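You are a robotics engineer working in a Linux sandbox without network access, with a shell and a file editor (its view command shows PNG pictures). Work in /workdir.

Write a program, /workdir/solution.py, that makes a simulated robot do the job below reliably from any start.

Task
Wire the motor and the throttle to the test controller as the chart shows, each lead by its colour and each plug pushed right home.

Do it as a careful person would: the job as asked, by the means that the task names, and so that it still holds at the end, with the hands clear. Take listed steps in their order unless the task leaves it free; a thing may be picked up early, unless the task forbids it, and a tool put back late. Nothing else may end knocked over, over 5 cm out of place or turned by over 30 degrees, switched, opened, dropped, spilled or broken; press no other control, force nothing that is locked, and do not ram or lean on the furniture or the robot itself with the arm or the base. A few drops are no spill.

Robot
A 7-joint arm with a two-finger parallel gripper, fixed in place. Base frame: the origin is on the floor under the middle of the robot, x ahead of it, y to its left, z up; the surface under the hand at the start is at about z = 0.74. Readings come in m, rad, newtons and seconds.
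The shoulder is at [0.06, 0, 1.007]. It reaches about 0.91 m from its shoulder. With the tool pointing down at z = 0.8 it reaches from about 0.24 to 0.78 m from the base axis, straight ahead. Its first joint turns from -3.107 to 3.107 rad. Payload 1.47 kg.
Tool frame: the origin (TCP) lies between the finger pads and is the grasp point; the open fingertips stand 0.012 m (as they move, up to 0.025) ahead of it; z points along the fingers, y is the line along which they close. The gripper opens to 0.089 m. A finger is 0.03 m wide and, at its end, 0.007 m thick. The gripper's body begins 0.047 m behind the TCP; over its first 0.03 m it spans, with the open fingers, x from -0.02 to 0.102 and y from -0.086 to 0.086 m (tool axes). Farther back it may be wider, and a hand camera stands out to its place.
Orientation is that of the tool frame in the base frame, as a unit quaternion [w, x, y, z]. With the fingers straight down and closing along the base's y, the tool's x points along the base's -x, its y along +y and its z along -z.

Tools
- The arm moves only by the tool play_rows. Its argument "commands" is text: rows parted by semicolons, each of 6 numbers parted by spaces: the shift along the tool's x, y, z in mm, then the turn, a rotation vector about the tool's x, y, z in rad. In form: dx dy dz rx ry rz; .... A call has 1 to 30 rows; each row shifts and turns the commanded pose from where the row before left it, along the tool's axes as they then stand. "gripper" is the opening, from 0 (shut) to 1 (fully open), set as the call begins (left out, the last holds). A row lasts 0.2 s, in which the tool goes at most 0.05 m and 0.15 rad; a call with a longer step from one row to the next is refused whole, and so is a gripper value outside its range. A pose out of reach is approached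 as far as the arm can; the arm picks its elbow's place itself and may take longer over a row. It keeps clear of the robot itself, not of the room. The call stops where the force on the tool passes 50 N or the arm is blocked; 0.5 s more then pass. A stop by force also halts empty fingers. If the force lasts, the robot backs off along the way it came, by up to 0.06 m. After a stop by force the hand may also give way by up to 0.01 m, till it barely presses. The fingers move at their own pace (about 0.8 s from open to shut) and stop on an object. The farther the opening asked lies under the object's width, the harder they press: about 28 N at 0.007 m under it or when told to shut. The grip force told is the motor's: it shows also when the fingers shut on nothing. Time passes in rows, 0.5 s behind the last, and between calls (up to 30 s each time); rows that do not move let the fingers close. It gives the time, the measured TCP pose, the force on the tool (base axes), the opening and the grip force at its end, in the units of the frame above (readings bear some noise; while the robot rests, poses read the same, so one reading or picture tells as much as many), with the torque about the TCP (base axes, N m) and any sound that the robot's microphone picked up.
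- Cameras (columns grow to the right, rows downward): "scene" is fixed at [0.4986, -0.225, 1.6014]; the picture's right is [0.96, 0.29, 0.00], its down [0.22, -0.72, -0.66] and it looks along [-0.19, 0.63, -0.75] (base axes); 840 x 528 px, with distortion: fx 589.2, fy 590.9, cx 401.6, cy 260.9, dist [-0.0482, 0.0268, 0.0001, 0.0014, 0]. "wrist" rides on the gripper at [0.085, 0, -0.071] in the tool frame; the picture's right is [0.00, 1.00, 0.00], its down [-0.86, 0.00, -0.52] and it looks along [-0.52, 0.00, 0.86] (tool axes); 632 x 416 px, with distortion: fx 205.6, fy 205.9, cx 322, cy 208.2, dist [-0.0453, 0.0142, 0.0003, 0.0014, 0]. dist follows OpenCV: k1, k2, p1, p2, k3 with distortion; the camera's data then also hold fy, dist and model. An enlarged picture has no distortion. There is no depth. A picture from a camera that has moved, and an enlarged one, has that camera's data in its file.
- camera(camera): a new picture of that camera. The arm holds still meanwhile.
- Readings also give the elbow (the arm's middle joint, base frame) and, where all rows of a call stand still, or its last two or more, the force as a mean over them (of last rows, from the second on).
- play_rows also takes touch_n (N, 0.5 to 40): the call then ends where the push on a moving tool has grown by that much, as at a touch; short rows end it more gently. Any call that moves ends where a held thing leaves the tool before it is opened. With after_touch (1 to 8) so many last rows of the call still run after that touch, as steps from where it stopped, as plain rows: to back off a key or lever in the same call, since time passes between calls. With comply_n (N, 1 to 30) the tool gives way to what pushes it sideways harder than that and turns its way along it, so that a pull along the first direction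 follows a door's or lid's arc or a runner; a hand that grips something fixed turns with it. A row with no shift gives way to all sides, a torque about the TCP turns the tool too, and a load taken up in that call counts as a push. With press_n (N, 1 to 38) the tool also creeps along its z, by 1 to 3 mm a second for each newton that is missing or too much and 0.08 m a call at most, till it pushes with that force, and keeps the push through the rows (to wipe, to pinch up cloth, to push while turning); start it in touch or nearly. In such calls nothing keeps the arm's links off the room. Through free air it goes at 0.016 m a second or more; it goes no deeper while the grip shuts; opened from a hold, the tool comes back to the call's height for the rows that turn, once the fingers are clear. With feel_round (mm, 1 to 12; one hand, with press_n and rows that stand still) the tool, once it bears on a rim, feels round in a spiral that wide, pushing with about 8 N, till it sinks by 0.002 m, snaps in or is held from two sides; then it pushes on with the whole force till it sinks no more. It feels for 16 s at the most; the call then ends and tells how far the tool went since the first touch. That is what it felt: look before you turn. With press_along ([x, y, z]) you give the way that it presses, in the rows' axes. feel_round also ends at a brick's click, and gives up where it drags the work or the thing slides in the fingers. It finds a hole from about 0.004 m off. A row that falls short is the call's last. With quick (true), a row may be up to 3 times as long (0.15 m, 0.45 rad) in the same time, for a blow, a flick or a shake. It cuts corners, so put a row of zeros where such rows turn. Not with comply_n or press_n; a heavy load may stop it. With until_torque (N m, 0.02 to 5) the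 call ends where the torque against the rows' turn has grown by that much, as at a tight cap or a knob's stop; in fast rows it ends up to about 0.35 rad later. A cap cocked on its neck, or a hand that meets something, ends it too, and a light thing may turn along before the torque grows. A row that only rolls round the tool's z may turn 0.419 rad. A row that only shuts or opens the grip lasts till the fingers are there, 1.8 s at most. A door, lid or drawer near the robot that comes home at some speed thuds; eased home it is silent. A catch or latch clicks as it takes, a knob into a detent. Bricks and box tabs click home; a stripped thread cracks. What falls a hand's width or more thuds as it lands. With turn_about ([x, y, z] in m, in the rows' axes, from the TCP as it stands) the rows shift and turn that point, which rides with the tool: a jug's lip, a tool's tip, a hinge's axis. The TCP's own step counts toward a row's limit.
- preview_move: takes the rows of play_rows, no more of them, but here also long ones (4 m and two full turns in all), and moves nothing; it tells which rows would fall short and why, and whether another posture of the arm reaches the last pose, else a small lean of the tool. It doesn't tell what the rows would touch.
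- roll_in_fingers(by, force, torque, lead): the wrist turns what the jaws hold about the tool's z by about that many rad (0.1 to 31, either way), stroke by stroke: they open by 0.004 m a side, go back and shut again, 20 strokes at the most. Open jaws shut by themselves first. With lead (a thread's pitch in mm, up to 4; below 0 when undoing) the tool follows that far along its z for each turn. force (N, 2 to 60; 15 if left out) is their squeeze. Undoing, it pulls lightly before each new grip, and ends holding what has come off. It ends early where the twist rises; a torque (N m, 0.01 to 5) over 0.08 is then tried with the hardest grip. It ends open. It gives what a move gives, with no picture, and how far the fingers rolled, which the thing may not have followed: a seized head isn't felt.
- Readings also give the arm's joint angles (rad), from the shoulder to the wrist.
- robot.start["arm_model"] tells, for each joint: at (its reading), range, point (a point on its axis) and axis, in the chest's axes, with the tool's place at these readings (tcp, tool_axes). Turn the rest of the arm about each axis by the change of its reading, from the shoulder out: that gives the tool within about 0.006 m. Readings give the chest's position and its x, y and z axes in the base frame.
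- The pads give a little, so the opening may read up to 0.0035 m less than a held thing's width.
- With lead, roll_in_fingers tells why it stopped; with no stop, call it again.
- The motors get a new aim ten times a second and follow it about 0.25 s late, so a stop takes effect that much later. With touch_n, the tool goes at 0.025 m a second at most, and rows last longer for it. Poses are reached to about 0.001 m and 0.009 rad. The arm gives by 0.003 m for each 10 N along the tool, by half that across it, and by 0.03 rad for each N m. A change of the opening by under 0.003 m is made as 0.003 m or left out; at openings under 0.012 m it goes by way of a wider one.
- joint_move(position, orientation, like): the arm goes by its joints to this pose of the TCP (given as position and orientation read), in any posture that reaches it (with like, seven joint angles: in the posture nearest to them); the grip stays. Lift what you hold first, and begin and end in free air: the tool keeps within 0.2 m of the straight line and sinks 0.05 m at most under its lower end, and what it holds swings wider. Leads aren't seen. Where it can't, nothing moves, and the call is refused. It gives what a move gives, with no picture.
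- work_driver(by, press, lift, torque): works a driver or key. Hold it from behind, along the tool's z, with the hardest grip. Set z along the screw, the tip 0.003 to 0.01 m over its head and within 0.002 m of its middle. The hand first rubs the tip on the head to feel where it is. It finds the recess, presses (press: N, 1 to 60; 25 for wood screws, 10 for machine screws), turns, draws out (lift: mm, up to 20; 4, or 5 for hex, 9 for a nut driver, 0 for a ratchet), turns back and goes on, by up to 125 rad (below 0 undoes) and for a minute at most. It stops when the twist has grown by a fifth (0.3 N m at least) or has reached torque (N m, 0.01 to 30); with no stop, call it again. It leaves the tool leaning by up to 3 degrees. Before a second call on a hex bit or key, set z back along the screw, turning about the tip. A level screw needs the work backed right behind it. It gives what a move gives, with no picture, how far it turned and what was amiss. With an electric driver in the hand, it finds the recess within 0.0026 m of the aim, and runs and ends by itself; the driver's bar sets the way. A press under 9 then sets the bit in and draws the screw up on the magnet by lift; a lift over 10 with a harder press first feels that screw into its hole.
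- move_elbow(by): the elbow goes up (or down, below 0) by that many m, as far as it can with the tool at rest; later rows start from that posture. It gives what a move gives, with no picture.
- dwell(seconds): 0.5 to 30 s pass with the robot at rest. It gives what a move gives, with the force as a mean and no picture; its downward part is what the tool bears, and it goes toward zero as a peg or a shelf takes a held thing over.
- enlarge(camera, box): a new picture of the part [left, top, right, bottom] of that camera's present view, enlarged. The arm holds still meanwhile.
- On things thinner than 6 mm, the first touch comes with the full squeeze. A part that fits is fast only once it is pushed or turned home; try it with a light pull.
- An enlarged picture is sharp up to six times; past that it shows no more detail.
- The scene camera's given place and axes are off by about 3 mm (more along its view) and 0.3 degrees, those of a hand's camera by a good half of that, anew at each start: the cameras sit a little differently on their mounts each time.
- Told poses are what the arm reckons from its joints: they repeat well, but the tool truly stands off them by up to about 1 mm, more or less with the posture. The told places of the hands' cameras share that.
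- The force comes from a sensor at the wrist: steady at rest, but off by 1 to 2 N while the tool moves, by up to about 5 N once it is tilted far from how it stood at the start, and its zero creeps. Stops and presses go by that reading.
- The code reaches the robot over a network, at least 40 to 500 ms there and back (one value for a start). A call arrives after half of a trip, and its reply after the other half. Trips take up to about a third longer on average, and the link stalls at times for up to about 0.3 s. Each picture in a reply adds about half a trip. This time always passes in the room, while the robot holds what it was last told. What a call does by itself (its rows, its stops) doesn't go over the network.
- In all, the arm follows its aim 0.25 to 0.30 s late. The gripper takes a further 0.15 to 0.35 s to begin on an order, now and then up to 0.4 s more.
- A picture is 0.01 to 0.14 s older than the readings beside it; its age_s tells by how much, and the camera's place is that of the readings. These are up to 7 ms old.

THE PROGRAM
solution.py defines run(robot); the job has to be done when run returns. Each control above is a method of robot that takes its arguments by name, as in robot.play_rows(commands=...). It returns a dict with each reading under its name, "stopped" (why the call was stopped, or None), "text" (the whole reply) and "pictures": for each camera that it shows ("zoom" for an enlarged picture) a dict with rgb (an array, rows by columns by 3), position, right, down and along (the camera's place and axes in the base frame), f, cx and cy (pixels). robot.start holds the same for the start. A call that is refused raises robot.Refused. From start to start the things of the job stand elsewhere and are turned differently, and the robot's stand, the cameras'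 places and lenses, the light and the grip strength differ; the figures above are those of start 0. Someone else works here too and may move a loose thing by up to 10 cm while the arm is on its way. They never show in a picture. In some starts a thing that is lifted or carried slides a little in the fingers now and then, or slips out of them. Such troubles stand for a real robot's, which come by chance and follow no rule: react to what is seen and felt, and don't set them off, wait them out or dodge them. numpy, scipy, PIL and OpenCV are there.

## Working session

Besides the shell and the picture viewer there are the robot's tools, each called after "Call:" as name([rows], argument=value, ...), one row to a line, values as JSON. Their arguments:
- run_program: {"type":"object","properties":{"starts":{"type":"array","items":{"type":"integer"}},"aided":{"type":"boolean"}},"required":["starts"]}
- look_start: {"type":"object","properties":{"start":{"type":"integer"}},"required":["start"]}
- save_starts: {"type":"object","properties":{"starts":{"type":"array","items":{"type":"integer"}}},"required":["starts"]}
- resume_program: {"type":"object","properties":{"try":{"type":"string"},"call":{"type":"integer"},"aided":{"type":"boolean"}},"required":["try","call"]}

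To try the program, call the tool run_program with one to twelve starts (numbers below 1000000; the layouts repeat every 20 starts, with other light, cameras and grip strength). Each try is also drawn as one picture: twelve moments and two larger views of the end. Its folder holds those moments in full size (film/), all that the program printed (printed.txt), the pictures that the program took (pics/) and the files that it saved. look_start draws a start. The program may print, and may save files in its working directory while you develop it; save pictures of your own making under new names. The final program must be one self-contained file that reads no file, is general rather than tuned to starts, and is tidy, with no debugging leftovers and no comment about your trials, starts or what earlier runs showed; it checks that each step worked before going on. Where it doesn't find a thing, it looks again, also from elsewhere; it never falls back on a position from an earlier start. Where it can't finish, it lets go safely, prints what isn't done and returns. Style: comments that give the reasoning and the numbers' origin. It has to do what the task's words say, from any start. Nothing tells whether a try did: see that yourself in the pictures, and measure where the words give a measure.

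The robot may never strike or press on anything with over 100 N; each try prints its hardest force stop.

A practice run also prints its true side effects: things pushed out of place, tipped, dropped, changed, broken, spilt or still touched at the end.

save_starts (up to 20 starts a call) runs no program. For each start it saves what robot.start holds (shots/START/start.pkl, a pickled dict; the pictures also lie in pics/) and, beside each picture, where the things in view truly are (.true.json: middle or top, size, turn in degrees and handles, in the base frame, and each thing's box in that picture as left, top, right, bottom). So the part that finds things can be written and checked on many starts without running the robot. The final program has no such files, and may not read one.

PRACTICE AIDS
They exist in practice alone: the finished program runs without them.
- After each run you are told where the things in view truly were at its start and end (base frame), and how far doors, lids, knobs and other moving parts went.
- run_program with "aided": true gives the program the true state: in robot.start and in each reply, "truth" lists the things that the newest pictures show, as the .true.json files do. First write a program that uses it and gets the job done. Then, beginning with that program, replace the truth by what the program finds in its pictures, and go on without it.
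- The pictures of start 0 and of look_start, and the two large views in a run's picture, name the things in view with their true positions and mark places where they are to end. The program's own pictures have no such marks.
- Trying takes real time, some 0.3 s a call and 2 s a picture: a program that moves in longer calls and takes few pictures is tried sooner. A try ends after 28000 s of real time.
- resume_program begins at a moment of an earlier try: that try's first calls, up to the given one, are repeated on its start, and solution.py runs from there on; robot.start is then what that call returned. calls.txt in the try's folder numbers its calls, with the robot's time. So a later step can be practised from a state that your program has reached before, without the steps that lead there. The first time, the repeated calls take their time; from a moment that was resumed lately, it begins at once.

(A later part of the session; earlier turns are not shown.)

View /workdir/tmp/m.png

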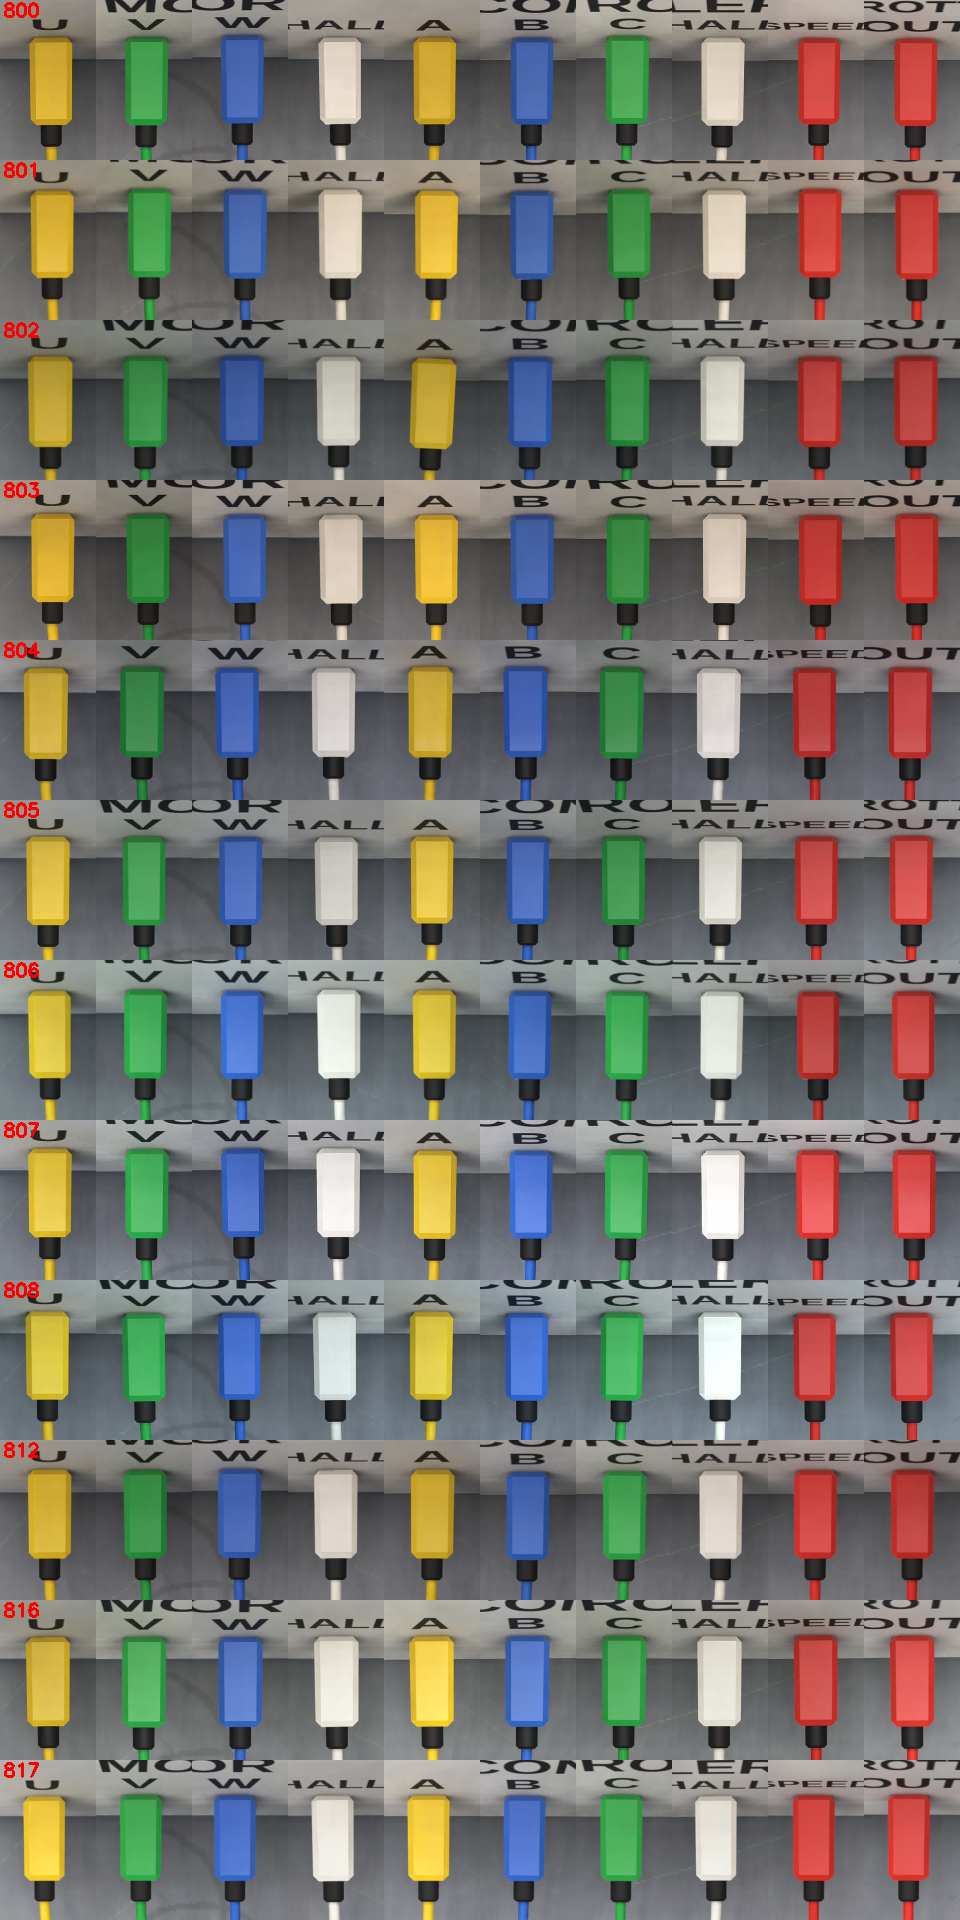

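```bash
cd /workdir && cmp solution.py tmp/final_v3.py && echo same && wc -l solution.py && ls && ls tries 2>/dev/null | tail -20; cat tmp/last10.py
```

```text
same
1903 solution.py
__pycache__
base.py
build.sh
dev.py
final.sh
lib.py
mkresume.py
mont.py
order.sh
pic.py
pics
replay.py
runs
shots
show.sh
solution.py
src
start0
sub.py
tmp
import sys,glob,cv2,numpy as np
run=sys.argv[1]; rows=[]
for st in sys.argv[2:]:
    fs=sorted(glob.glob(f'runs/{run}_start{st}/pics/*_zoom.png'),key=lambda f:int(f.split('/')[-1].split('_')[0]))[-10:]
    ims=[]
    for f in fs:
        im=cv2.imread(f); h,w=im.shape[:2]
        im=im[:, w//2-int(h*0.3):w//2+int(h*0.3)]
        ims.append(cv2.resize(im,(96,160),interpolation=cv2.INTER_AREA))
    r=np.hstack(ims); cv2.putText(r,st,(3,16),0,0.6,(0,0,255),2); rows.append(r)
cv2.imwrite('tmp/m.png',np.vstack(rows))
```

```bash
cd /workdir && cat runs/041_start802/printed.txt | tail -20; ls runs/041_start802/pics | tail -30; cat runs/041_start808/printed.txt | tail; sed -n 1,120p solution.py
```

```text
All ten plugs are home.
618_zoom.json
618_zoom.png
623_zoom.json
623_zoom.png
629_zoom.json
629_zoom.png
631_zoom.json
631_zoom.png
655_zoom.json
655_zoom.png
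660_zoom.json
660_zoom.png
663_zoom.json
663_zoom.png
666_zoom.json
666_zoom.png
669_zoom.json
669_zoom.png
672_zoom.json
672_zoom.png
675_zoom.json
675_zoom.png
678_zoom.json
678_zoom.png
681_zoom.json
681_zoom.png
684_zoom.json
684_zoom.png
687_zoom.json
687_zoom.png
Trying again: the fingers didn't close on the yellow plug alone.
All ten plugs are home.
"""Wires the motor and the throttle to the test controller as the chart shows.

The program finds the row of sockets, measures it closely with the wrist camera and reads the chart. Then, plug by
plug, it looks the bench over, takes the plug that is best taken next, measures how it sits in the fingers, pushes it
home under force control and checks in a picture that it sits flush. A plug that can't be taken as it lies is first
drawn into the open by its cord. Lengths are in metres, forces in newtons. The sizes of the boxes, the plugs and the
fingers were measured in the cameras' pictures; where things stand is found anew each time.
"""
import collections
import functools
import itertools

import cv2
import numpy as np
from scipy import ndimage
from scipy.optimize import least_squares
from scipy.spatial import cKDTree
from scipy.spatial.transform import Rotation

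rad = np.radians
UP = np.array([0.0, 0.0, 1.0])
BENCH_Z = 0.74

# The sockets' places along the boxes' fronts, from left to right, and their height over the bench.
SOCKETS = {"U": -0.233, "V": -0.189, "W": -0.145, "motor HALL": -0.101, "A": -0.030, "B": 0.014,
           "C": 0.058, "HALL": 0.102, "SPEED": 0.146, "OUT": 0.233}
SOCKET_H = 0.040
# From the robot's data: where its shoulder is, and how wide its gripper opens.
SHOULDER = np.array([0.06, 0.0, 1.007])
OPEN = 0.089


# ---- Geometry, pictures and the arm ----

def turn(vector):
    return Rotation.from_rotvec(vector).as_matrix()


def turn_vector(matrix):
    return Rotation.from_matrix(matrix).as_rotvec()


def heading(yaw):
    return np.array([np.cos(yaw), np.sin(yaw), 0.0])


def wrap(angle):
    return (angle + np.pi) % (2 * np.pi) - np.pi


class View:
    """One picture with its camera model."""

    def __init__(self, picture):
        self.rgb = np.asarray(picture["rgb"])
        self.at = np.array(picture["position"], float)
        u, _, vt = np.linalg.svd(np.column_stack([picture["right"], picture["down"], picture["along"]]))
        self.axes = u @ vt
        self.f = np.array([picture["f"], picture.get("fy", picture["f"])], float)
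        self.centre = np.array([picture["cx"], picture["cy"]], float)
        self.dist = np.array(picture.get("dist", np.zeros(5)), float)
        self.size = np.array(self.rgb.shape[1::-1])

    def pixels(self, points):
        q = (np.asarray(points, float) - self.at) @ self.axes
        depth = np.maximum(q[..., 2], 1e-4)
        x, y = q[..., 0] / depth, q[..., 1] / depth
        k1, k2, p1, p2, k3 = self.dist
        r2 = np.minimum(x * x + y * y, 6.0)
        gain = 1 + r2 * (k1 + r2 * (k2 + r2 * k3))
        return np.stack([x * gain + 2 * p1 * x * y + p2 * (r2 + 2 * x * x),
                         y * gain + p1 * (r2 + 2 * y * y) + 2 * p2 * x * y], -1) * self.f + self.centre

    def rays(self, pixels):
        matrix = np.array([[self.f[0], 0, self.centre[0]], [0, self.f[1], self.centre[1]], [0, 0, 1]])
        flat = cv2.undistortPointsIter(np.asarray(pixels, float).reshape(-1, 1, 2), matrix, self.dist,
                                       None, None, (3, 30, 1e-9)).reshape(-1, 2)
        return np.c_[flat, np.ones(len(flat))] @ self.axes.T

    def on_plane(self, pixels, point, normal=UP):
        rays = self.rays(pixels)
        return self.at + rays * (((point - self.at) @ normal) / (rays @ normal))[:, None]

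    def sample(self, points, image):
        return sample(image, self.pixels(points))


def sample(image, pixels):
    """Bilinear values of a float image at an array of pixels; NaN outside."""
    grid = np.asarray(pixels, np.float32)
    flat = grid.reshape(-1, grid.shape[-2], 2) if grid.ndim > 1 else grid.reshape(1, 1, 2)
    values = cv2.remap(image, flat, None, cv2.INTER_LINEAR, borderValue=(np.nan,) * 4)
    return values.reshape(grid.shape[:-1] + image.shape[2:])


class Row:
    """Frame of the three boxes: s to the right along their fronts, n into them, h up from the bench."""

    def __init__(self, origin, yaw):
        self.origin, self.yaw = np.array(origin, float), yaw
        self.normal = heading(yaw)
        self.axes = np.column_stack([np.cross(self.normal, UP), self.normal, UP])

    def base(self, local):
        return self.origin + np.asarray(local, float) @ self.axes.T

    def local(self, points):
        return (np.asarray(points, float) - self.origin) @ self.axes

    def socket(self, name):
        return self.base([SOCKETS[name], 0.0, SOCKET_H])


def dark_spots(view):
    """Pixels that are darker than a whole ring round them, at three ring sizes."""
    light = np.log(view.rgb.astype(np.float32).mean(2) + 12)
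    depth = np.zeros_like(light)
    for size in (5, 9, 15):
        disc = cv2.getStructuringElement(cv2.MORPH_ELLIPSE, (size, size))
        ring = disc - cv2.erode(disc, np.ones((3, 3), np.uint8), borderValue=0)
```

Call:
run_program(starts=[809,810,811,813,814,815,818,819,820,822,832,837])

```text
start 809: the program ran to its end; ended at 1078 s after 554 calls; force stops 0; side effects: none; picture: runs/042_start809/film.png
truly, at the start (base frame, m): yellow lead middle [0.225, 0.452, 0.743]; yellow plug middle [0.32, 0.532, 0.747], turned -69.0 degrees; yellow plug middle [0.349, 0.457, 0.747], turned -69.0 degrees; green lead middle [0.21, 0.627, 0.743]; green plug middle [0.247, 0.745, 0.747], turned -36.0 degrees; green plug middle [0.312, 0.698, 0.747], turned -36.0 degrees; blue lead middle [0.364, 0.396, 0.743]; blue plug middle [0.449, 0.485, 0.747], turned -62.0 degrees; blue plug middle [0.486, 0.415, 0.747], turned -62.0 degrees; white lead middle [0.466, 0.202, 0.743]; white plug middle [0.513, 0.318, 0.747], turned -40.0 degrees; white plug middle [0.574, 0.266, 0.747], turned -40.0 degrees; red lead middle [0.676, 0.099, 0.743]; red plug middle [0.659, 0.223, 0.747], turned -11.0 degrees; red plug middle [0.737, 0.208, 0.747], turned -11.0 degrees
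truly, at the end (base frame, m): yellow lead middle [0.362, 0.482, 0.763]; yellow plug middle [0.35, 0.634, 0.78], turned -45.0 degrees; yellow plug middle [0.493, 0.491, 0.78], turned -45.0 degrees; green lead middle [0.394, 0.45, 0.764]; green plug middle [0.381, 0.603, 0.78], turned -45.0 degrees; green plug middle [0.555, 0.429, 0.78], turned -45.0 degrees; blue lead middle [0.391, 0.436, 0.757]; blue plug middle [0.412, 0.572, 0.78], turned -45.0 degrees; blue plug middle [0.524, 0.46, 0.78], turned -45.0 degrees; white lead middle [0.438, 0.394, 0.761]; white plug middle [0.444, 0.542, 0.78], turned -45.0 degrees; white plug middle [0.588, 0.399, 0.78], turned -45.0 degrees; red lead middle [0.565, 0.256, 0.76]; red plug middle [0.619, 0.368, 0.78], turned -45.0 degrees; red plug middle [0.681, 0.306, 0.78], turned -45.0 degrees; wiring chart middle [0.88, 0.552, 0.928], turned -56.0 degrees
All ten plugs are home.

start 810: the program ran to its end; ended at 1003 s after 533 calls; force stops 0; side effects: none; picture: runs/042_start810/film.png
truly, at the start (base frame, m): yellow lead middle [0.231, 0.455, 0.743]; yellow plug middle [0.315, 0.545, 0.747], turned -62.0 degrees; yellow plug middle [0.353, 0.475, 0.747], turned -62.0 degrees; green lead middle [0.095, 0.601, 0.743]; green plug middle [0.194, 0.675, 0.747], turned -72.0 degrees; green plug middle [0.219, 0.599, 0.747], turned -72.0 degrees; blue lead middle [0.367, 0.37, 0.743]; blue plug middle [0.424, 0.48, 0.747], turned -46.0 degrees; blue plug middle [0.48, 0.422, 0.747], turned -46.0 degrees; white lead middle [0.453, 0.263, 0.743]; white plug middle [0.531, 0.361, 0.747], turned -57.0 degrees; white plug middle [0.575, 0.294, 0.747], turned -57.0 degrees; red lead middle [0.514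, 0.173, 0.743]; red plug middle [0.606, 0.258, 0.747], turned -66.0 degrees; red plug middle [0.639, 0.185, 0.747], turned -66.0 degrees
truly, at the end (base frame, m): yellow lead middle [0.312, 0.522, 0.759]; yellow plug middle [0.314, 0.669, 0.78], turned -45.0 degrees; yellow plug middle [0.458, 0.526, 0.78], turned -45.0 degrees; green lead middle [0.361, 0.481, 0.765]; green plug middle [0.346, 0.638, 0.78], turned -45.0 degrees; green plug middle [0.52, 0.464, 0.78], turned -45.0 degrees; blue lead middle [0.354, 0.472, 0.759]; blue plug middle [0.377, 0.607, 0.78], turned -45.0 degrees; blue plug middle [0.489, 0.495, 0.78], turned -45.0 degrees; white lead middle [0.404, 0.428, 0.761]; white plug middle [0.409, 0.577, 0.78], turned -44.0 degrees; white plug middle [0.553, 0.434, 0.78], turned -45.0 degrees; red lead middle [0.53, 0.291, 0.76]; red plug middle [0.584, 0.403, 0.78], turned -45.0 degrees; red plug middle [0.646, 0.341, 0.78], turned -45.0 degrees
All ten plugs are home.

start 811: the program ran to its end; ended at 1289 s after 602 calls; force stops 0; side effects: none; picture: runs/042_start811/film.png
truly, at the start (base frame, m): yellow lead middle [0.215, 0.433, 0.743]; yellow plug middle [0.229, 0.546, 0.747], turned -15.0 degrees; yellow plug middle [0.306, 0.525, 0.747], turned -15.0 degrees; green lead middle [0.103, 0.631, 0.743]; green plug middle [0.124, 0.753, 0.747], turned -29.0 degrees; green plug middle [0.194, 0.714, 0.747], turned -29.0 degrees; blue lead middle [0.249, 0.34, 0.743]; blue plug middle [0.299, 0.453, 0.747], turned -43.0 degrees; blue plug middle [0.358, 0.399, 0.747], turned -43.0 degrees; white lead middle [0.335, 0.221, 0.743]; white plug middle [0.374, 0.341, 0.747], turned -36.0 degrees; white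 plug middle [0.438, 0.293, 0.747], turned -36.0 degrees; red lead middle [0.559, 0.175, 0.743]; red plug middle [0.656, 0.255, 0.747], turned -69.0 degrees; red plug middle [0.685, 0.181, 0.747], turned -69.0 degrees
truly, at the end (base frame, m): yellow lead middle [0.21, 0.485, 0.76]; yellow plug middle [0.208, 0.634, 0.78], turned -44.0 degrees; yellow plug middle [0.352, 0.491, 0.78], turned -45.0 degrees; green lead middle [0.248, 0.462, 0.765]; green plug middle [0.239, 0.603, 0.78], turned -45.0 degrees; green plug middle [0.414, 0.429, 0.78], turned -46.0 degrees; blue lead middle [0.248, 0.437, 0.758]; blue plug middle [0.27, 0.572, 0.78], turned -45.0 degrees; blue plug middle [0.383, 0.46, 0.78], turned -45.0 degrees; white lead middle [0.297, 0.394, 0.761]; white plug middle [0.303, 0.542, 0.78], turned -45.0 degrees; white plug middle [0.446, 0.399, 0.78], turned -45.0 degrees; red lead middle [0.424, 0.256, 0.76]; red plug middle [0.478, 0.368, 0.78], turned -45.0 degrees; red plug middle [0.539, 0.306, 0.78], turned -45.0 degrees
All ten plugs are home.

start 813: the program ran to its end; ended at 1226 s after 592 calls; force stops 0; side effects: none; picture: runs/042_start813/film.png
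truly, at the start (base frame, m): yellow lead middle [0.286, 0.436, 0.743]; yellow plug middle [0.366, 0.53, 0.747], turned -59.0 degrees; yellow plug middle [0.407, 0.461, 0.747], turned -59.0 degrees; green lead middle [0.225, 0.622, 0.743]; green plug middle [0.258, 0.741, 0.747], turned -34.0 degrees; green plug middle [0.324, 0.696, 0.747], turned -34.0 degrees; blue lead middle [0.385, 0.375, 0.743]; blue plug middle [0.478, 0.456, 0.747], turned -67.0 degrees; blue plug middle [0.508, 0.382, 0.747], turned -67.0 degrees; white lead middle [0.514, 0.202, 0.743]; white plug middle [0.585, 0.304, 0.747], turned -54.0 degrees; white plug middle [0.633, 0.24, 0.747], turned -54.0 degrees; red lead middle [0.777, 0.145, 0.743]; red plug middle [0.798, 0.269, 0.747], turned -28.0 degrees; red plug middle [0.868, 0.231, 0.747], turned -28.0 degrees
truly, at the end (base frame, m): yellow lead middle [0.347, 0.486, 0.759]; yellow plug middle [0.35, 0.634, 0.78], turned -45.0 degrees; yellow plug middle [0.493, 0.491, 0.78], turned -45.0 degrees; green lead middle [0.396, 0.448, 0.764]; green plug middle [0.381, 0.603, 0.78], turned -45.0 degrees; green plug middle [0.555, 0.429, 0.78], turned -45.0 degrees; blue lead middle [0.389, 0.438, 0.759]; blue plug middle [0.412, 0.572, 0.78], turned -45.0 degrees; blue plug middle [0.524, 0.46, 0.78], turned -45.0 degrees; white lead middle [0.44, 0.393, 0.761]; white plug middle [0.444, 0.542, 0.78], turned -45.0 degrees; white plug middle [0.588, 0.399, 0.78], turned -45.0 degrees; red lead middle [0.567, 0.254, 0.759]; red plug middle [0.619, 0.368, 0.78], turned -45.0 degrees; red plug middle [0.681, 0.306, 0.78], turned -45.0 degrees; wiring chart middle [0.837, 0.62, 0.928], turned -48.0 degrees
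All ten plugs are home.

start 814: the program ran to its end; ended at 1153 s after 569 calls; force stops 0; side effects: none; picture: runs/042_start814/film.png
truly, at the start (base frame, m): yellow lead middle [0.271, 0.322, 0.743]; yellow plug middle [0.282, 0.445, 0.747], turned -24.0 degrees; yellow plug middle [0.355, 0.413, 0.747], turned -24.0 degrees; green lead middle [0.161, 0.442, 0.743]; green plug middle [0.194, 0.561, 0.747], turned -35.0 degrees; green plug middle [0.26, 0.516, 0.747], turned -35.0 degrees; blue lead middle [0.373, 0.274, 0.743]; blue plug middle [0.461, 0.361, 0.747], turned -64.0 degrees; blue plug middle [0.496, 0.289, 0.747], turned -64.0 degrees; white lead middle [0.476, 0.174, 0.743]; white plug middle [0.55, 0.275, 0.747], turned -55.0 degrees; white plug middle [0.596, 0.209, 0.747], turned -55.0 degrees; red lead middle [0.633, -0.055, 0.743]; red plug middle [0.608, 0.069, 0.747], turned -7.0 degrees; red plug middle [0.688, 0.059, 0.747], turned -7.0 degrees
truly, at the end (base frame, m): yellow lead middle [0.313, 0.379, 0.759]; yellow plug middle [0.314, 0.528, 0.78], turned -45.0 degrees; yellow plug middle [0.458, 0.385, 0.78], turned -45.0 degrees; green lead middle [0.361, 0.34, 0.764]; green plug middle [0.345, 0.497, 0.78], turned -45.0 degrees; green plug middle [0.52, 0.322, 0.78], turned -45.0 degrees; blue lead middle [0.355, 0.331, 0.757]; blue plug middle [0.377, 0.466, 0.78], turned -45.0 degrees; blue plug middle [0.489, 0.354, 0.78], turned -45.0 degrees; white lead middle [0.405, 0.286, 0.76]; white plug middle [0.409, 0.436, 0.78], turned -45.0 degrees; white plug middle [0.553, 0.292, 0.78], turned -45.0 degrees; red lead middle [0.53, 0.15, 0.76]; red plug middle [0.584, 0.262, 0.78], turned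 -45.0 degrees; red plug middle [0.646, 0.2, 0.78], turned -45.0 degrees
All ten plugs are home.

start 815: the program ran to its end; ended at 1028 s after 594 calls; force stops 0; side effects: none; picture: runs/042_start815/film.png
truly, at the start (base frame, m): yellow lead middle [0.178, 0.466, 0.743]; yellow plug middle [0.265, 0.553, 0.747], turned -64.0 degrees; yellow plug middle [0.301, 0.482, 0.747], turned -64.0 degrees; green lead middle [0.129, 0.574, 0.743]; green plug middle [0.131, 0.697, 0.747], turned -20.0 degrees; green plug middle [0.206, 0.67, 0.747], turned -20.0 degrees; blue lead middle [0.268, 0.267, 0.743]; blue plug middle [0.328, 0.375, 0.747], turned -48.0 degrees; blue plug middle [0.382, 0.316, 0.747], turned -48.0 degrees; white lead middle [0.346, 0.209, 0.743]; white plug middle [0.428, 0.304, 0.747], turned -59.0 degrees; white plug middle [0.469, 0.235, 0.747], turned -59.0 degrees; red lead middle [0.513, 0.118, 0.743]; red plug middle [0.58, 0.224, 0.747], turned -50.0 degrees; red plug middle [0.63, 0.163, 0.747], turned -50.0 degrees
truly, at the end (base frame, m): yellow lead middle [0.24, 0.451, 0.759]; yellow plug middle [0.244, 0.599, 0.78], turned -45.0 degrees; yellow plug middle [0.387, 0.455, 0.78], turned -46.0 degrees; green lead middle [0.29, 0.413, 0.764]; green plug middle [0.275, 0.568, 0.78], turned -45.0 degrees; green plug middle [0.449, 0.393, 0.78], turned -45.0 degrees; blue lead middle [0.283, 0.402, 0.758]; blue plug middle [0.306, 0.536, 0.78], turned -45.0 degrees; blue plug middle [0.418, 0.424, 0.78], turned -45.0 degrees; white lead middle [0.332, 0.359, 0.76]; white plug middle [0.338, 0.507, 0.78], turned -45.0 degrees; white plug middle [0.481, 0.363, 0.78], turned -45.0 degrees; red lead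 middle [0.459, 0.221, 0.76]; red plug middle [0.513, 0.333, 0.78], turned -45.0 degrees; red plug middle [0.575, 0.271, 0.78], turned -45.0 degrees
All ten plugs are home.

start 818: the program ran to its end; ended at 1173 s after 530 calls; force stops 0; side effects: none; picture: runs/042_start818/film.png
truly, at the start (base frame, m): yellow lead middle [0.394, 0.142, 0.743]; yellow plug middle [0.522, 0.173, 0.747], turned -120.0 degrees; yellow plug middle [0.482, 0.104, 0.747], turned -120.0 degrees; green lead middle [0.3, 0.229, 0.743]; green plug middle [0.423, 0.246, 0.747], turned -101.0 degrees; green plug middle [0.408, 0.168, 0.747], turned -101.0 degrees; blue lead middle [0.382, -0.042, 0.743]; blue plug middle [0.479, 0.033, 0.747], turned -68.0 degrees; blue plug middle [0.507, -0.042, 0.747], turned -74.0 degrees; white lead middle [0.341, -0.139, 0.743]; white plug middle [0.461, -0.123, 0.747], turned -103.0 degrees; white plug middle [0.454, -0.2, 0.747], turned -106.0 degrees; red lead middle [0.365, -0.303, 0.743]; red plug middle [0.491, -0.315, 0.747], turned -114.0 degrees; red plug middle [0.458, -0.388, 0.747], turned -114.0 degrees
truly, at the end (base frame, m): yellow lead middle [0.449, 0.078, 0.761]; yellow plug middle [0.546, 0.201, 0.78], turned -90.0 degrees; yellow plug middle [0.546, -0.002, 0.78], turned -91.0 degrees; green lead middle [0.446, 0.033, 0.762]; green plug middle [0.546, 0.157, 0.78], turned -90.0 degrees; green plug middle [0.546, -0.09, 0.78], turned -91.0 degrees; blue lead middle [0.435, 0.032, 0.757]; blue plug middle [0.546, 0.113, 0.78], turned -90.0 degrees; blue plug middle [0.546, -0.046, 0.78], turned -90.0 degrees; white lead middle [0.439, -0.032, 0.761]; white plug middle [0.547, 0.069,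 0.78], turned -90.0 degrees; white plug middle [0.547, -0.134, 0.78], turned -90.0 degrees; red lead middle [0.431, -0.219, 0.76]; red plug middle [0.548, -0.178, 0.78], turned -90.0 degrees; red plug middle [0.548, -0.265, 0.78], turned -90.0 degrees; wiring chart middle [0.868, -0.222, 0.928], turned -84.0 degrees
All ten plugs are home.

start 819: the program ran to its end; ended at 1339 s after 790 calls; force stops 0; side effects: none; picture: runs/042_start819/film.png
truly, at the start (base frame, m): yellow lead middle [0.307, 0.326, 0.743]; yellow plug middle [0.338, 0.443, 0.747], turned -34.0 degrees; yellow plug middle [0.406, 0.404, 0.747], turned -36.0 degrees; green lead middle [0.274, 0.562, 0.743]; green plug middle [0.26, 0.685, 0.747], turned -12.0 degrees; green plug middle [0.338, 0.668, 0.747], turned -12.0 degrees; blue lead middle [0.375, 0.38, 0.743]; blue plug middle [0.467, 0.465, 0.747], turned -62.0 degrees; blue plug middle [0.498, 0.39, 0.747], turned -63.0 degrees; white lead middle [0.473, 0.288, 0.743]; white plug middle [0.578, 0.356, 0.747], turned -76.0 degrees; white plug middle [0.598, 0.279, 0.747], turned -76.0 degrees; red lead middle [0.835, 0.145, 0.743]; red plug middle [0.808, 0.268, 0.747], turned -6.0 degrees; red plug middle [0.888, 0.26, 0.747], turned -6.0 degrees
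truly, at the end (base frame, m): yellow lead middle [0.382, 0.451, 0.76]; yellow plug middle [0.385, 0.599, 0.78], turned -45.0 degrees; yellow plug middle [0.528, 0.455, 0.78], turned -45.0 degrees; green lead middle [0.431, 0.412, 0.764]; green plug middle [0.416, 0.568, 0.78], turned -45.0 degrees; green plug middle [0.591, 0.393, 0.78], turned -45.0 degrees; blue lead middle [0.426, 0.401, 0.758]; blue plug middle [0.447, 0.537, 0.78], turned -45.0 degrees; blue plug middle [0.56, 0.424, 0.78], turned -45.0 degrees; white lead middle [0.475, 0.358, 0.761]; white plug middle [0.48, 0.507, 0.78], turned -45.0 degrees; white plug middle [0.623, 0.363, 0.78], turned -45.0 degrees; red lead middle [0.601, 0.22, 0.76]; red plug middle [0.655, 0.333, 0.78], turned -45.0 degrees; red plug middle [0.716, 0.271, 0.78], turned -45.0 degrees; wiring chart middle [0.927, 0.503, 0.928], turned -42.0 degrees
Trying again: the fingers didn't close on the red cord alone.
All ten plugs are home.

start 820: the program ran to its end; ended at 1150 s after 607 calls; force stops 0; side effects: none; picture: runs/042_start820/film.png
truly, at the start (base frame, m): yellow lead middle [0.158, 0.416, 0.743]; yellow plug middle [0.151, 0.54, 0.747], turned -16.0 degrees; yellow plug middle [0.228, 0.518, 0.747], turned -16.0 degrees; green lead middle [0.08, 0.54, 0.743]; green plug middle [0.106, 0.66, 0.747], turned -31.0 degrees; green plug middle [0.175, 0.619, 0.747], turned -31.0 degrees; blue lead middle [0.259, 0.378, 0.746]; blue plug middle [0.327, 0.479, 0.747], turned -55.0 degrees; blue plug middle [0.373, 0.414, 0.747], turned -55.0 degrees; white lead middle [0.279, 0.252, 0.743]; white plug middle [0.324, 0.369, 0.747], turned -40.0 degrees; white plug middle [0.386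, 0.317, 0.747], turned -40.0 degrees; red lead middle [0.445, 0.135, 0.743]; red plug middle [0.514, 0.24, 0.747], turned -52.0 degrees; red plug middle [0.564, 0.177, 0.747], turned -52.0 degrees
truly, at the end (base frame, m): yellow lead middle [0.168, 0.523, 0.759]; yellow plug middle [0.173, 0.669, 0.78], turned -45.0 degrees; yellow plug middle [0.316, 0.526, 0.78], turned -45.0 degrees; green lead middle [0.229, 0.486, 0.758]; green plug middle [0.204, 0.638, 0.78], turned -21.0 degrees; green plug middle [0.379, 0.464, 0.78], turned -45.0 degrees; blue lead middle [0.216, 0.472, 0.763]; blue plug middle [0.235, 0.607, 0.78], turned -45.0 degrees; blue plug middle [0.347, 0.495, 0.78], turned -45.0 degrees; white lead middle [0.262, 0.429, 0.76]; white plug middle [0.267, 0.577, 0.78], turned -44.0 degrees; white plug middle [0.411, 0.434, 0.78], turned -46.0 degrees; red lead middle [0.388, 0.292, 0.76]; red plug middle [0.442, 0.403, 0.78], turned -45.0 degrees; red plug middle [0.504, 0.342, 0.78], turned -45.0 degrees; wiring chart middle [0.583, 0.694, 0.928], turned -48.0 degrees
All ten plugs are home.

start 822: the program ran to its end; ended at 1134 s after 657 calls; force stops 0; side effects: none; picture: runs/042_start822/film.png
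truly, at the start (base frame, m): yellow lead middle [0.342, 0.313, 0.744]; yellow plug middle [0.462, 0.285, 0.747], turned -122.0 degrees; yellow plug middle [0.42, 0.217, 0.747], turned -122.0 degrees; green lead middle [0.436, 0.42, 0.743]; green plug middle [0.551, 0.466, 0.747], turned -87.0 degrees; green plug middle [0.555, 0.387, 0.747], turned -86.0 degrees; blue lead middle [0.386, 0.237, 0.743]; blue plug middle [0.509, 0.226, 0.747], turned -114.0 degrees; blue plug middle [0.477, 0.153, 0.747], turned -114.0 degrees; white lead middle [0.307, 0.021, 0.743]; white plug middle [0.416, 0.082, 0.747], turned -79.0 degrees; white plug middle [0.431, 0.004, 0.747], turned -79.0 degrees; red lead middle [0.381, -0.208, 0.743]; red plug middle [0.485, -0.138, 0.747], turned -74.0 degrees; red plug middle [0.507, -0.215, 0.747], turned -74.0 degrees
truly, at the end (base frame, m): yellow lead middle [0.438, 0.249, 0.761]; yellow plug middle [0.545, 0.35, 0.78], turned -87.0 degrees; yellow plug middle [0.546, 0.148, 0.78], turned -91.0 degrees; green lead middle [0.449, 0.184, 0.763]; green plug middle [0.546, 0.307, 0.78], turned -90.0 degrees; green plug middle [0.546, 0.06, 0.78], turned -90.0 degrees; blue lead middle [0.435, 0.182, 0.757]; blue plug middle [0.546, 0.263, 0.78], turned -90.0 degrees; blue plug middle [0.546, 0.104, 0.78], turned -90.0 degrees; white lead middle [0.439, 0.118, 0.762]; white plug middle [0.547, 0.219, 0.78], turned -90.0 degrees; white plug middle [0.547, 0.016, 0.78], turned -91.0 degrees; red lead middle [0.431, -0.068, 0.76]; red plug middle [0.548, -0.028, 0.78], turned -90.0 degrees; red plug middle [0.548, -0.115, 0.78], turned -90.0 degrees; wiring chart middle [0.858, 0.006, 0.928], turned -95.0 degrees
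All ten plugs are home.

start 832: the program ran to its end; ended at 1129 s after 606 calls; force stops 0; side effects: none; picture: runs/042_start832/film.png
truly, at the start (base frame, m): yellow lead middle [0.187, 0.443, 0.744]; yellow plug middle [0.232, 0.558, 0.747], turned -39.0 degrees; yellow plug middle [0.294, 0.506, 0.747], turned -41.0 degrees; green lead middle [0.018, 0.466, 0.743]; green plug middle [0.08, 0.573, 0.747], turned -49.0 degrees; green plug middle [0.133, 0.513, 0.747], turned -49.0 degrees; blue lead middle [0.231, 0.375, 0.744]; blue plug middle [0.323, 0.455, 0.747], turned -66.0 degrees; blue plug middle [0.356, 0.383, 0.747], turned -69.0 degrees; white lead middle [0.443, 0.18, 0.743]; white plug middle [0.453, 0.3, 0.747], turned -18.0 degrees; white plug middle [0.529, 0.276, 0.747], turned -18.0 degrees; red lead middle [0.499, 0.057, 0.743]; red plug middle [0.493, 0.183, 0.747], turned -16.0 degrees; red plug middle [0.57, 0.161, 0.747], turned -16.0 degrees
truly, at the end (base frame, m): yellow lead middle [0.212, 0.484, 0.761]; yellow plug middle [0.208, 0.634, 0.78], turned -45.0 degrees; yellow plug middle [0.352, 0.491, 0.78], turned -45.0 degrees; green lead middle [0.256, 0.445, 0.761]; green plug middle [0.239, 0.603, 0.78], turned -44.0 degrees; green plug middle [0.414, 0.429, 0.78], turned -46.0 degrees; blue lead middle [0.245, 0.441, 0.757]; blue plug middle [0.27, 0.572, 0.78], turned -45.0 degrees; blue plug middle [0.383, 0.46, 0.78], turned -45.0 degrees; white lead middle [0.297, 0.397, 0.76]; white plug middle [0.303, 0.542, 0.78], turned -45.0 degrees; white plug middle [0.446, 0.399, 0.78], turned -45.0 degrees; red lead middle [0.424, 0.256, 0.76]; red plug middle [0.478, 0.368, 0.78], turned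 -45.0 degrees; red plug middle [0.539, 0.306, 0.78], turned -45.0 degrees
All ten plugs are home.

start 837: the program ran to its end; ended at 1142 s after 562 calls; force stops 0; side effects: none; picture: runs/042_start837/film.png
truly, at the start (base frame, m): yellow lead middle [0.153, 0.412, 0.743]; yellow plug middle [0.183, 0.531, 0.747], turned -32.0 degrees; yellow plug middle [0.251, 0.488, 0.747], turned -33.0 degrees; green lead middle [0.014, 0.706, 0.743]; green plug middle [0.116, 0.775, 0.747], turned -74.0 degrees; green plug middle [0.138, 0.698, 0.747], turned -74.0 degrees; blue lead middle [0.187, 0.406, 0.744]; blue plug middle [0.298, 0.467, 0.747], turned -77.0 degrees; blue plug middle [0.307, 0.385, 0.747], turned -81.0 degrees; white lead middle [0.412, 0.208, 0.743]; white plug middle [0.395, 0.332, 0.747], turned -11.0 degrees; white plug middle [0.474, 0.317, 0.747], turned -11.0 degrees; red lead middle [0.476, 0.043, 0.743]; red plug middle [0.471, 0.169, 0.747], turned -16.0 degrees; red plug middle [0.548, 0.147, 0.747], turned -16.0 degrees
truly, at the end (base frame, m): yellow lead middle [0.216, 0.481, 0.761]; yellow plug middle [0.208, 0.634, 0.78], turned -45.0 degrees; yellow plug middle [0.352, 0.491, 0.78], turned -45.0 degrees; green lead middle [0.255, 0.448, 0.764]; green plug middle [0.239, 0.603, 0.78], turned -45.0 degrees; green plug middle [0.414, 0.428, 0.78], turned -45.0 degrees; blue lead middle [0.247, 0.439, 0.757]; blue plug middle [0.271, 0.572, 0.78], turned -45.0 degrees; blue plug middle [0.383, 0.459, 0.78], turned -45.0 degrees; white lead middle [0.297, 0.394, 0.76]; white plug middle [0.303, 0.542, 0.78], turned -45.0 degrees; white plug middle [0.446, 0.399, 0.78], turned -46.0 degrees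; red lead middle [0.424, 0.256, 0.76]; red plug middle [0.478, 0.368, 0.78], turned -45.0 degrees; red plug middle [0.539, 0.306, 0.78], turned -45.0 degrees; wiring chart middle [0.699, 0.595, 0.928], turned -51.0 degrees
All ten plugs are home.
```

```bash
cd /workdir && python3 tmp/last10.py 042 809 810 811 813 814 815 818 819 820 822 832 837 && python3 - <<'E'
import glob,cv2,numpy as np
def zs(run,st):
    return sorted(glob.glob(f'runs/{run}_start{st}/pics/*_zoom.png'),key=lambda f:int(f.split('/')[-1].split('_')[0]))[-10:]
rows=[]
for run,st,idx in (('042',820,(0,1,2)),('041',802,(4,5,6)),('042',822,(0,1,2))):
    fs=zs(run,st)
    ims=[cv2.imread(fs[i]) for i in idx]
    print(st,[fs[i] for i in idx],ims[0].shape)
    rows.append(np.hstack([cv2.resize(i,(480,int(480*i.shape[0]/i.shape[1]))) for i in ims]))
w=min(r.shape[1] for r in rows)
cv2.imwrite('tmp/m2.png',np.vstack([r[:,:w] for r in rows]))
E
```

```text
820 ['runs/042_start820/pics/634_zoom.png', 'runs/042_start820/pics/637_zoom.png', 'runs/042_start820/pics/640_zoom.png'] (415, 632, 3)
802 ['runs/041_start802/pics/672_zoom.png', 'runs/041_start802/pics/675_zoom.png', 'runs/041_start802/pics/678_zoom.png'] (415, 632, 3)
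822 ['runs/042_start822/pics/685_zoom.png', 'runs/042_start822/pics/688_zoom.png', 'runs/042_start822/pics/691_zoom.png'] (415, 632, 3)
```

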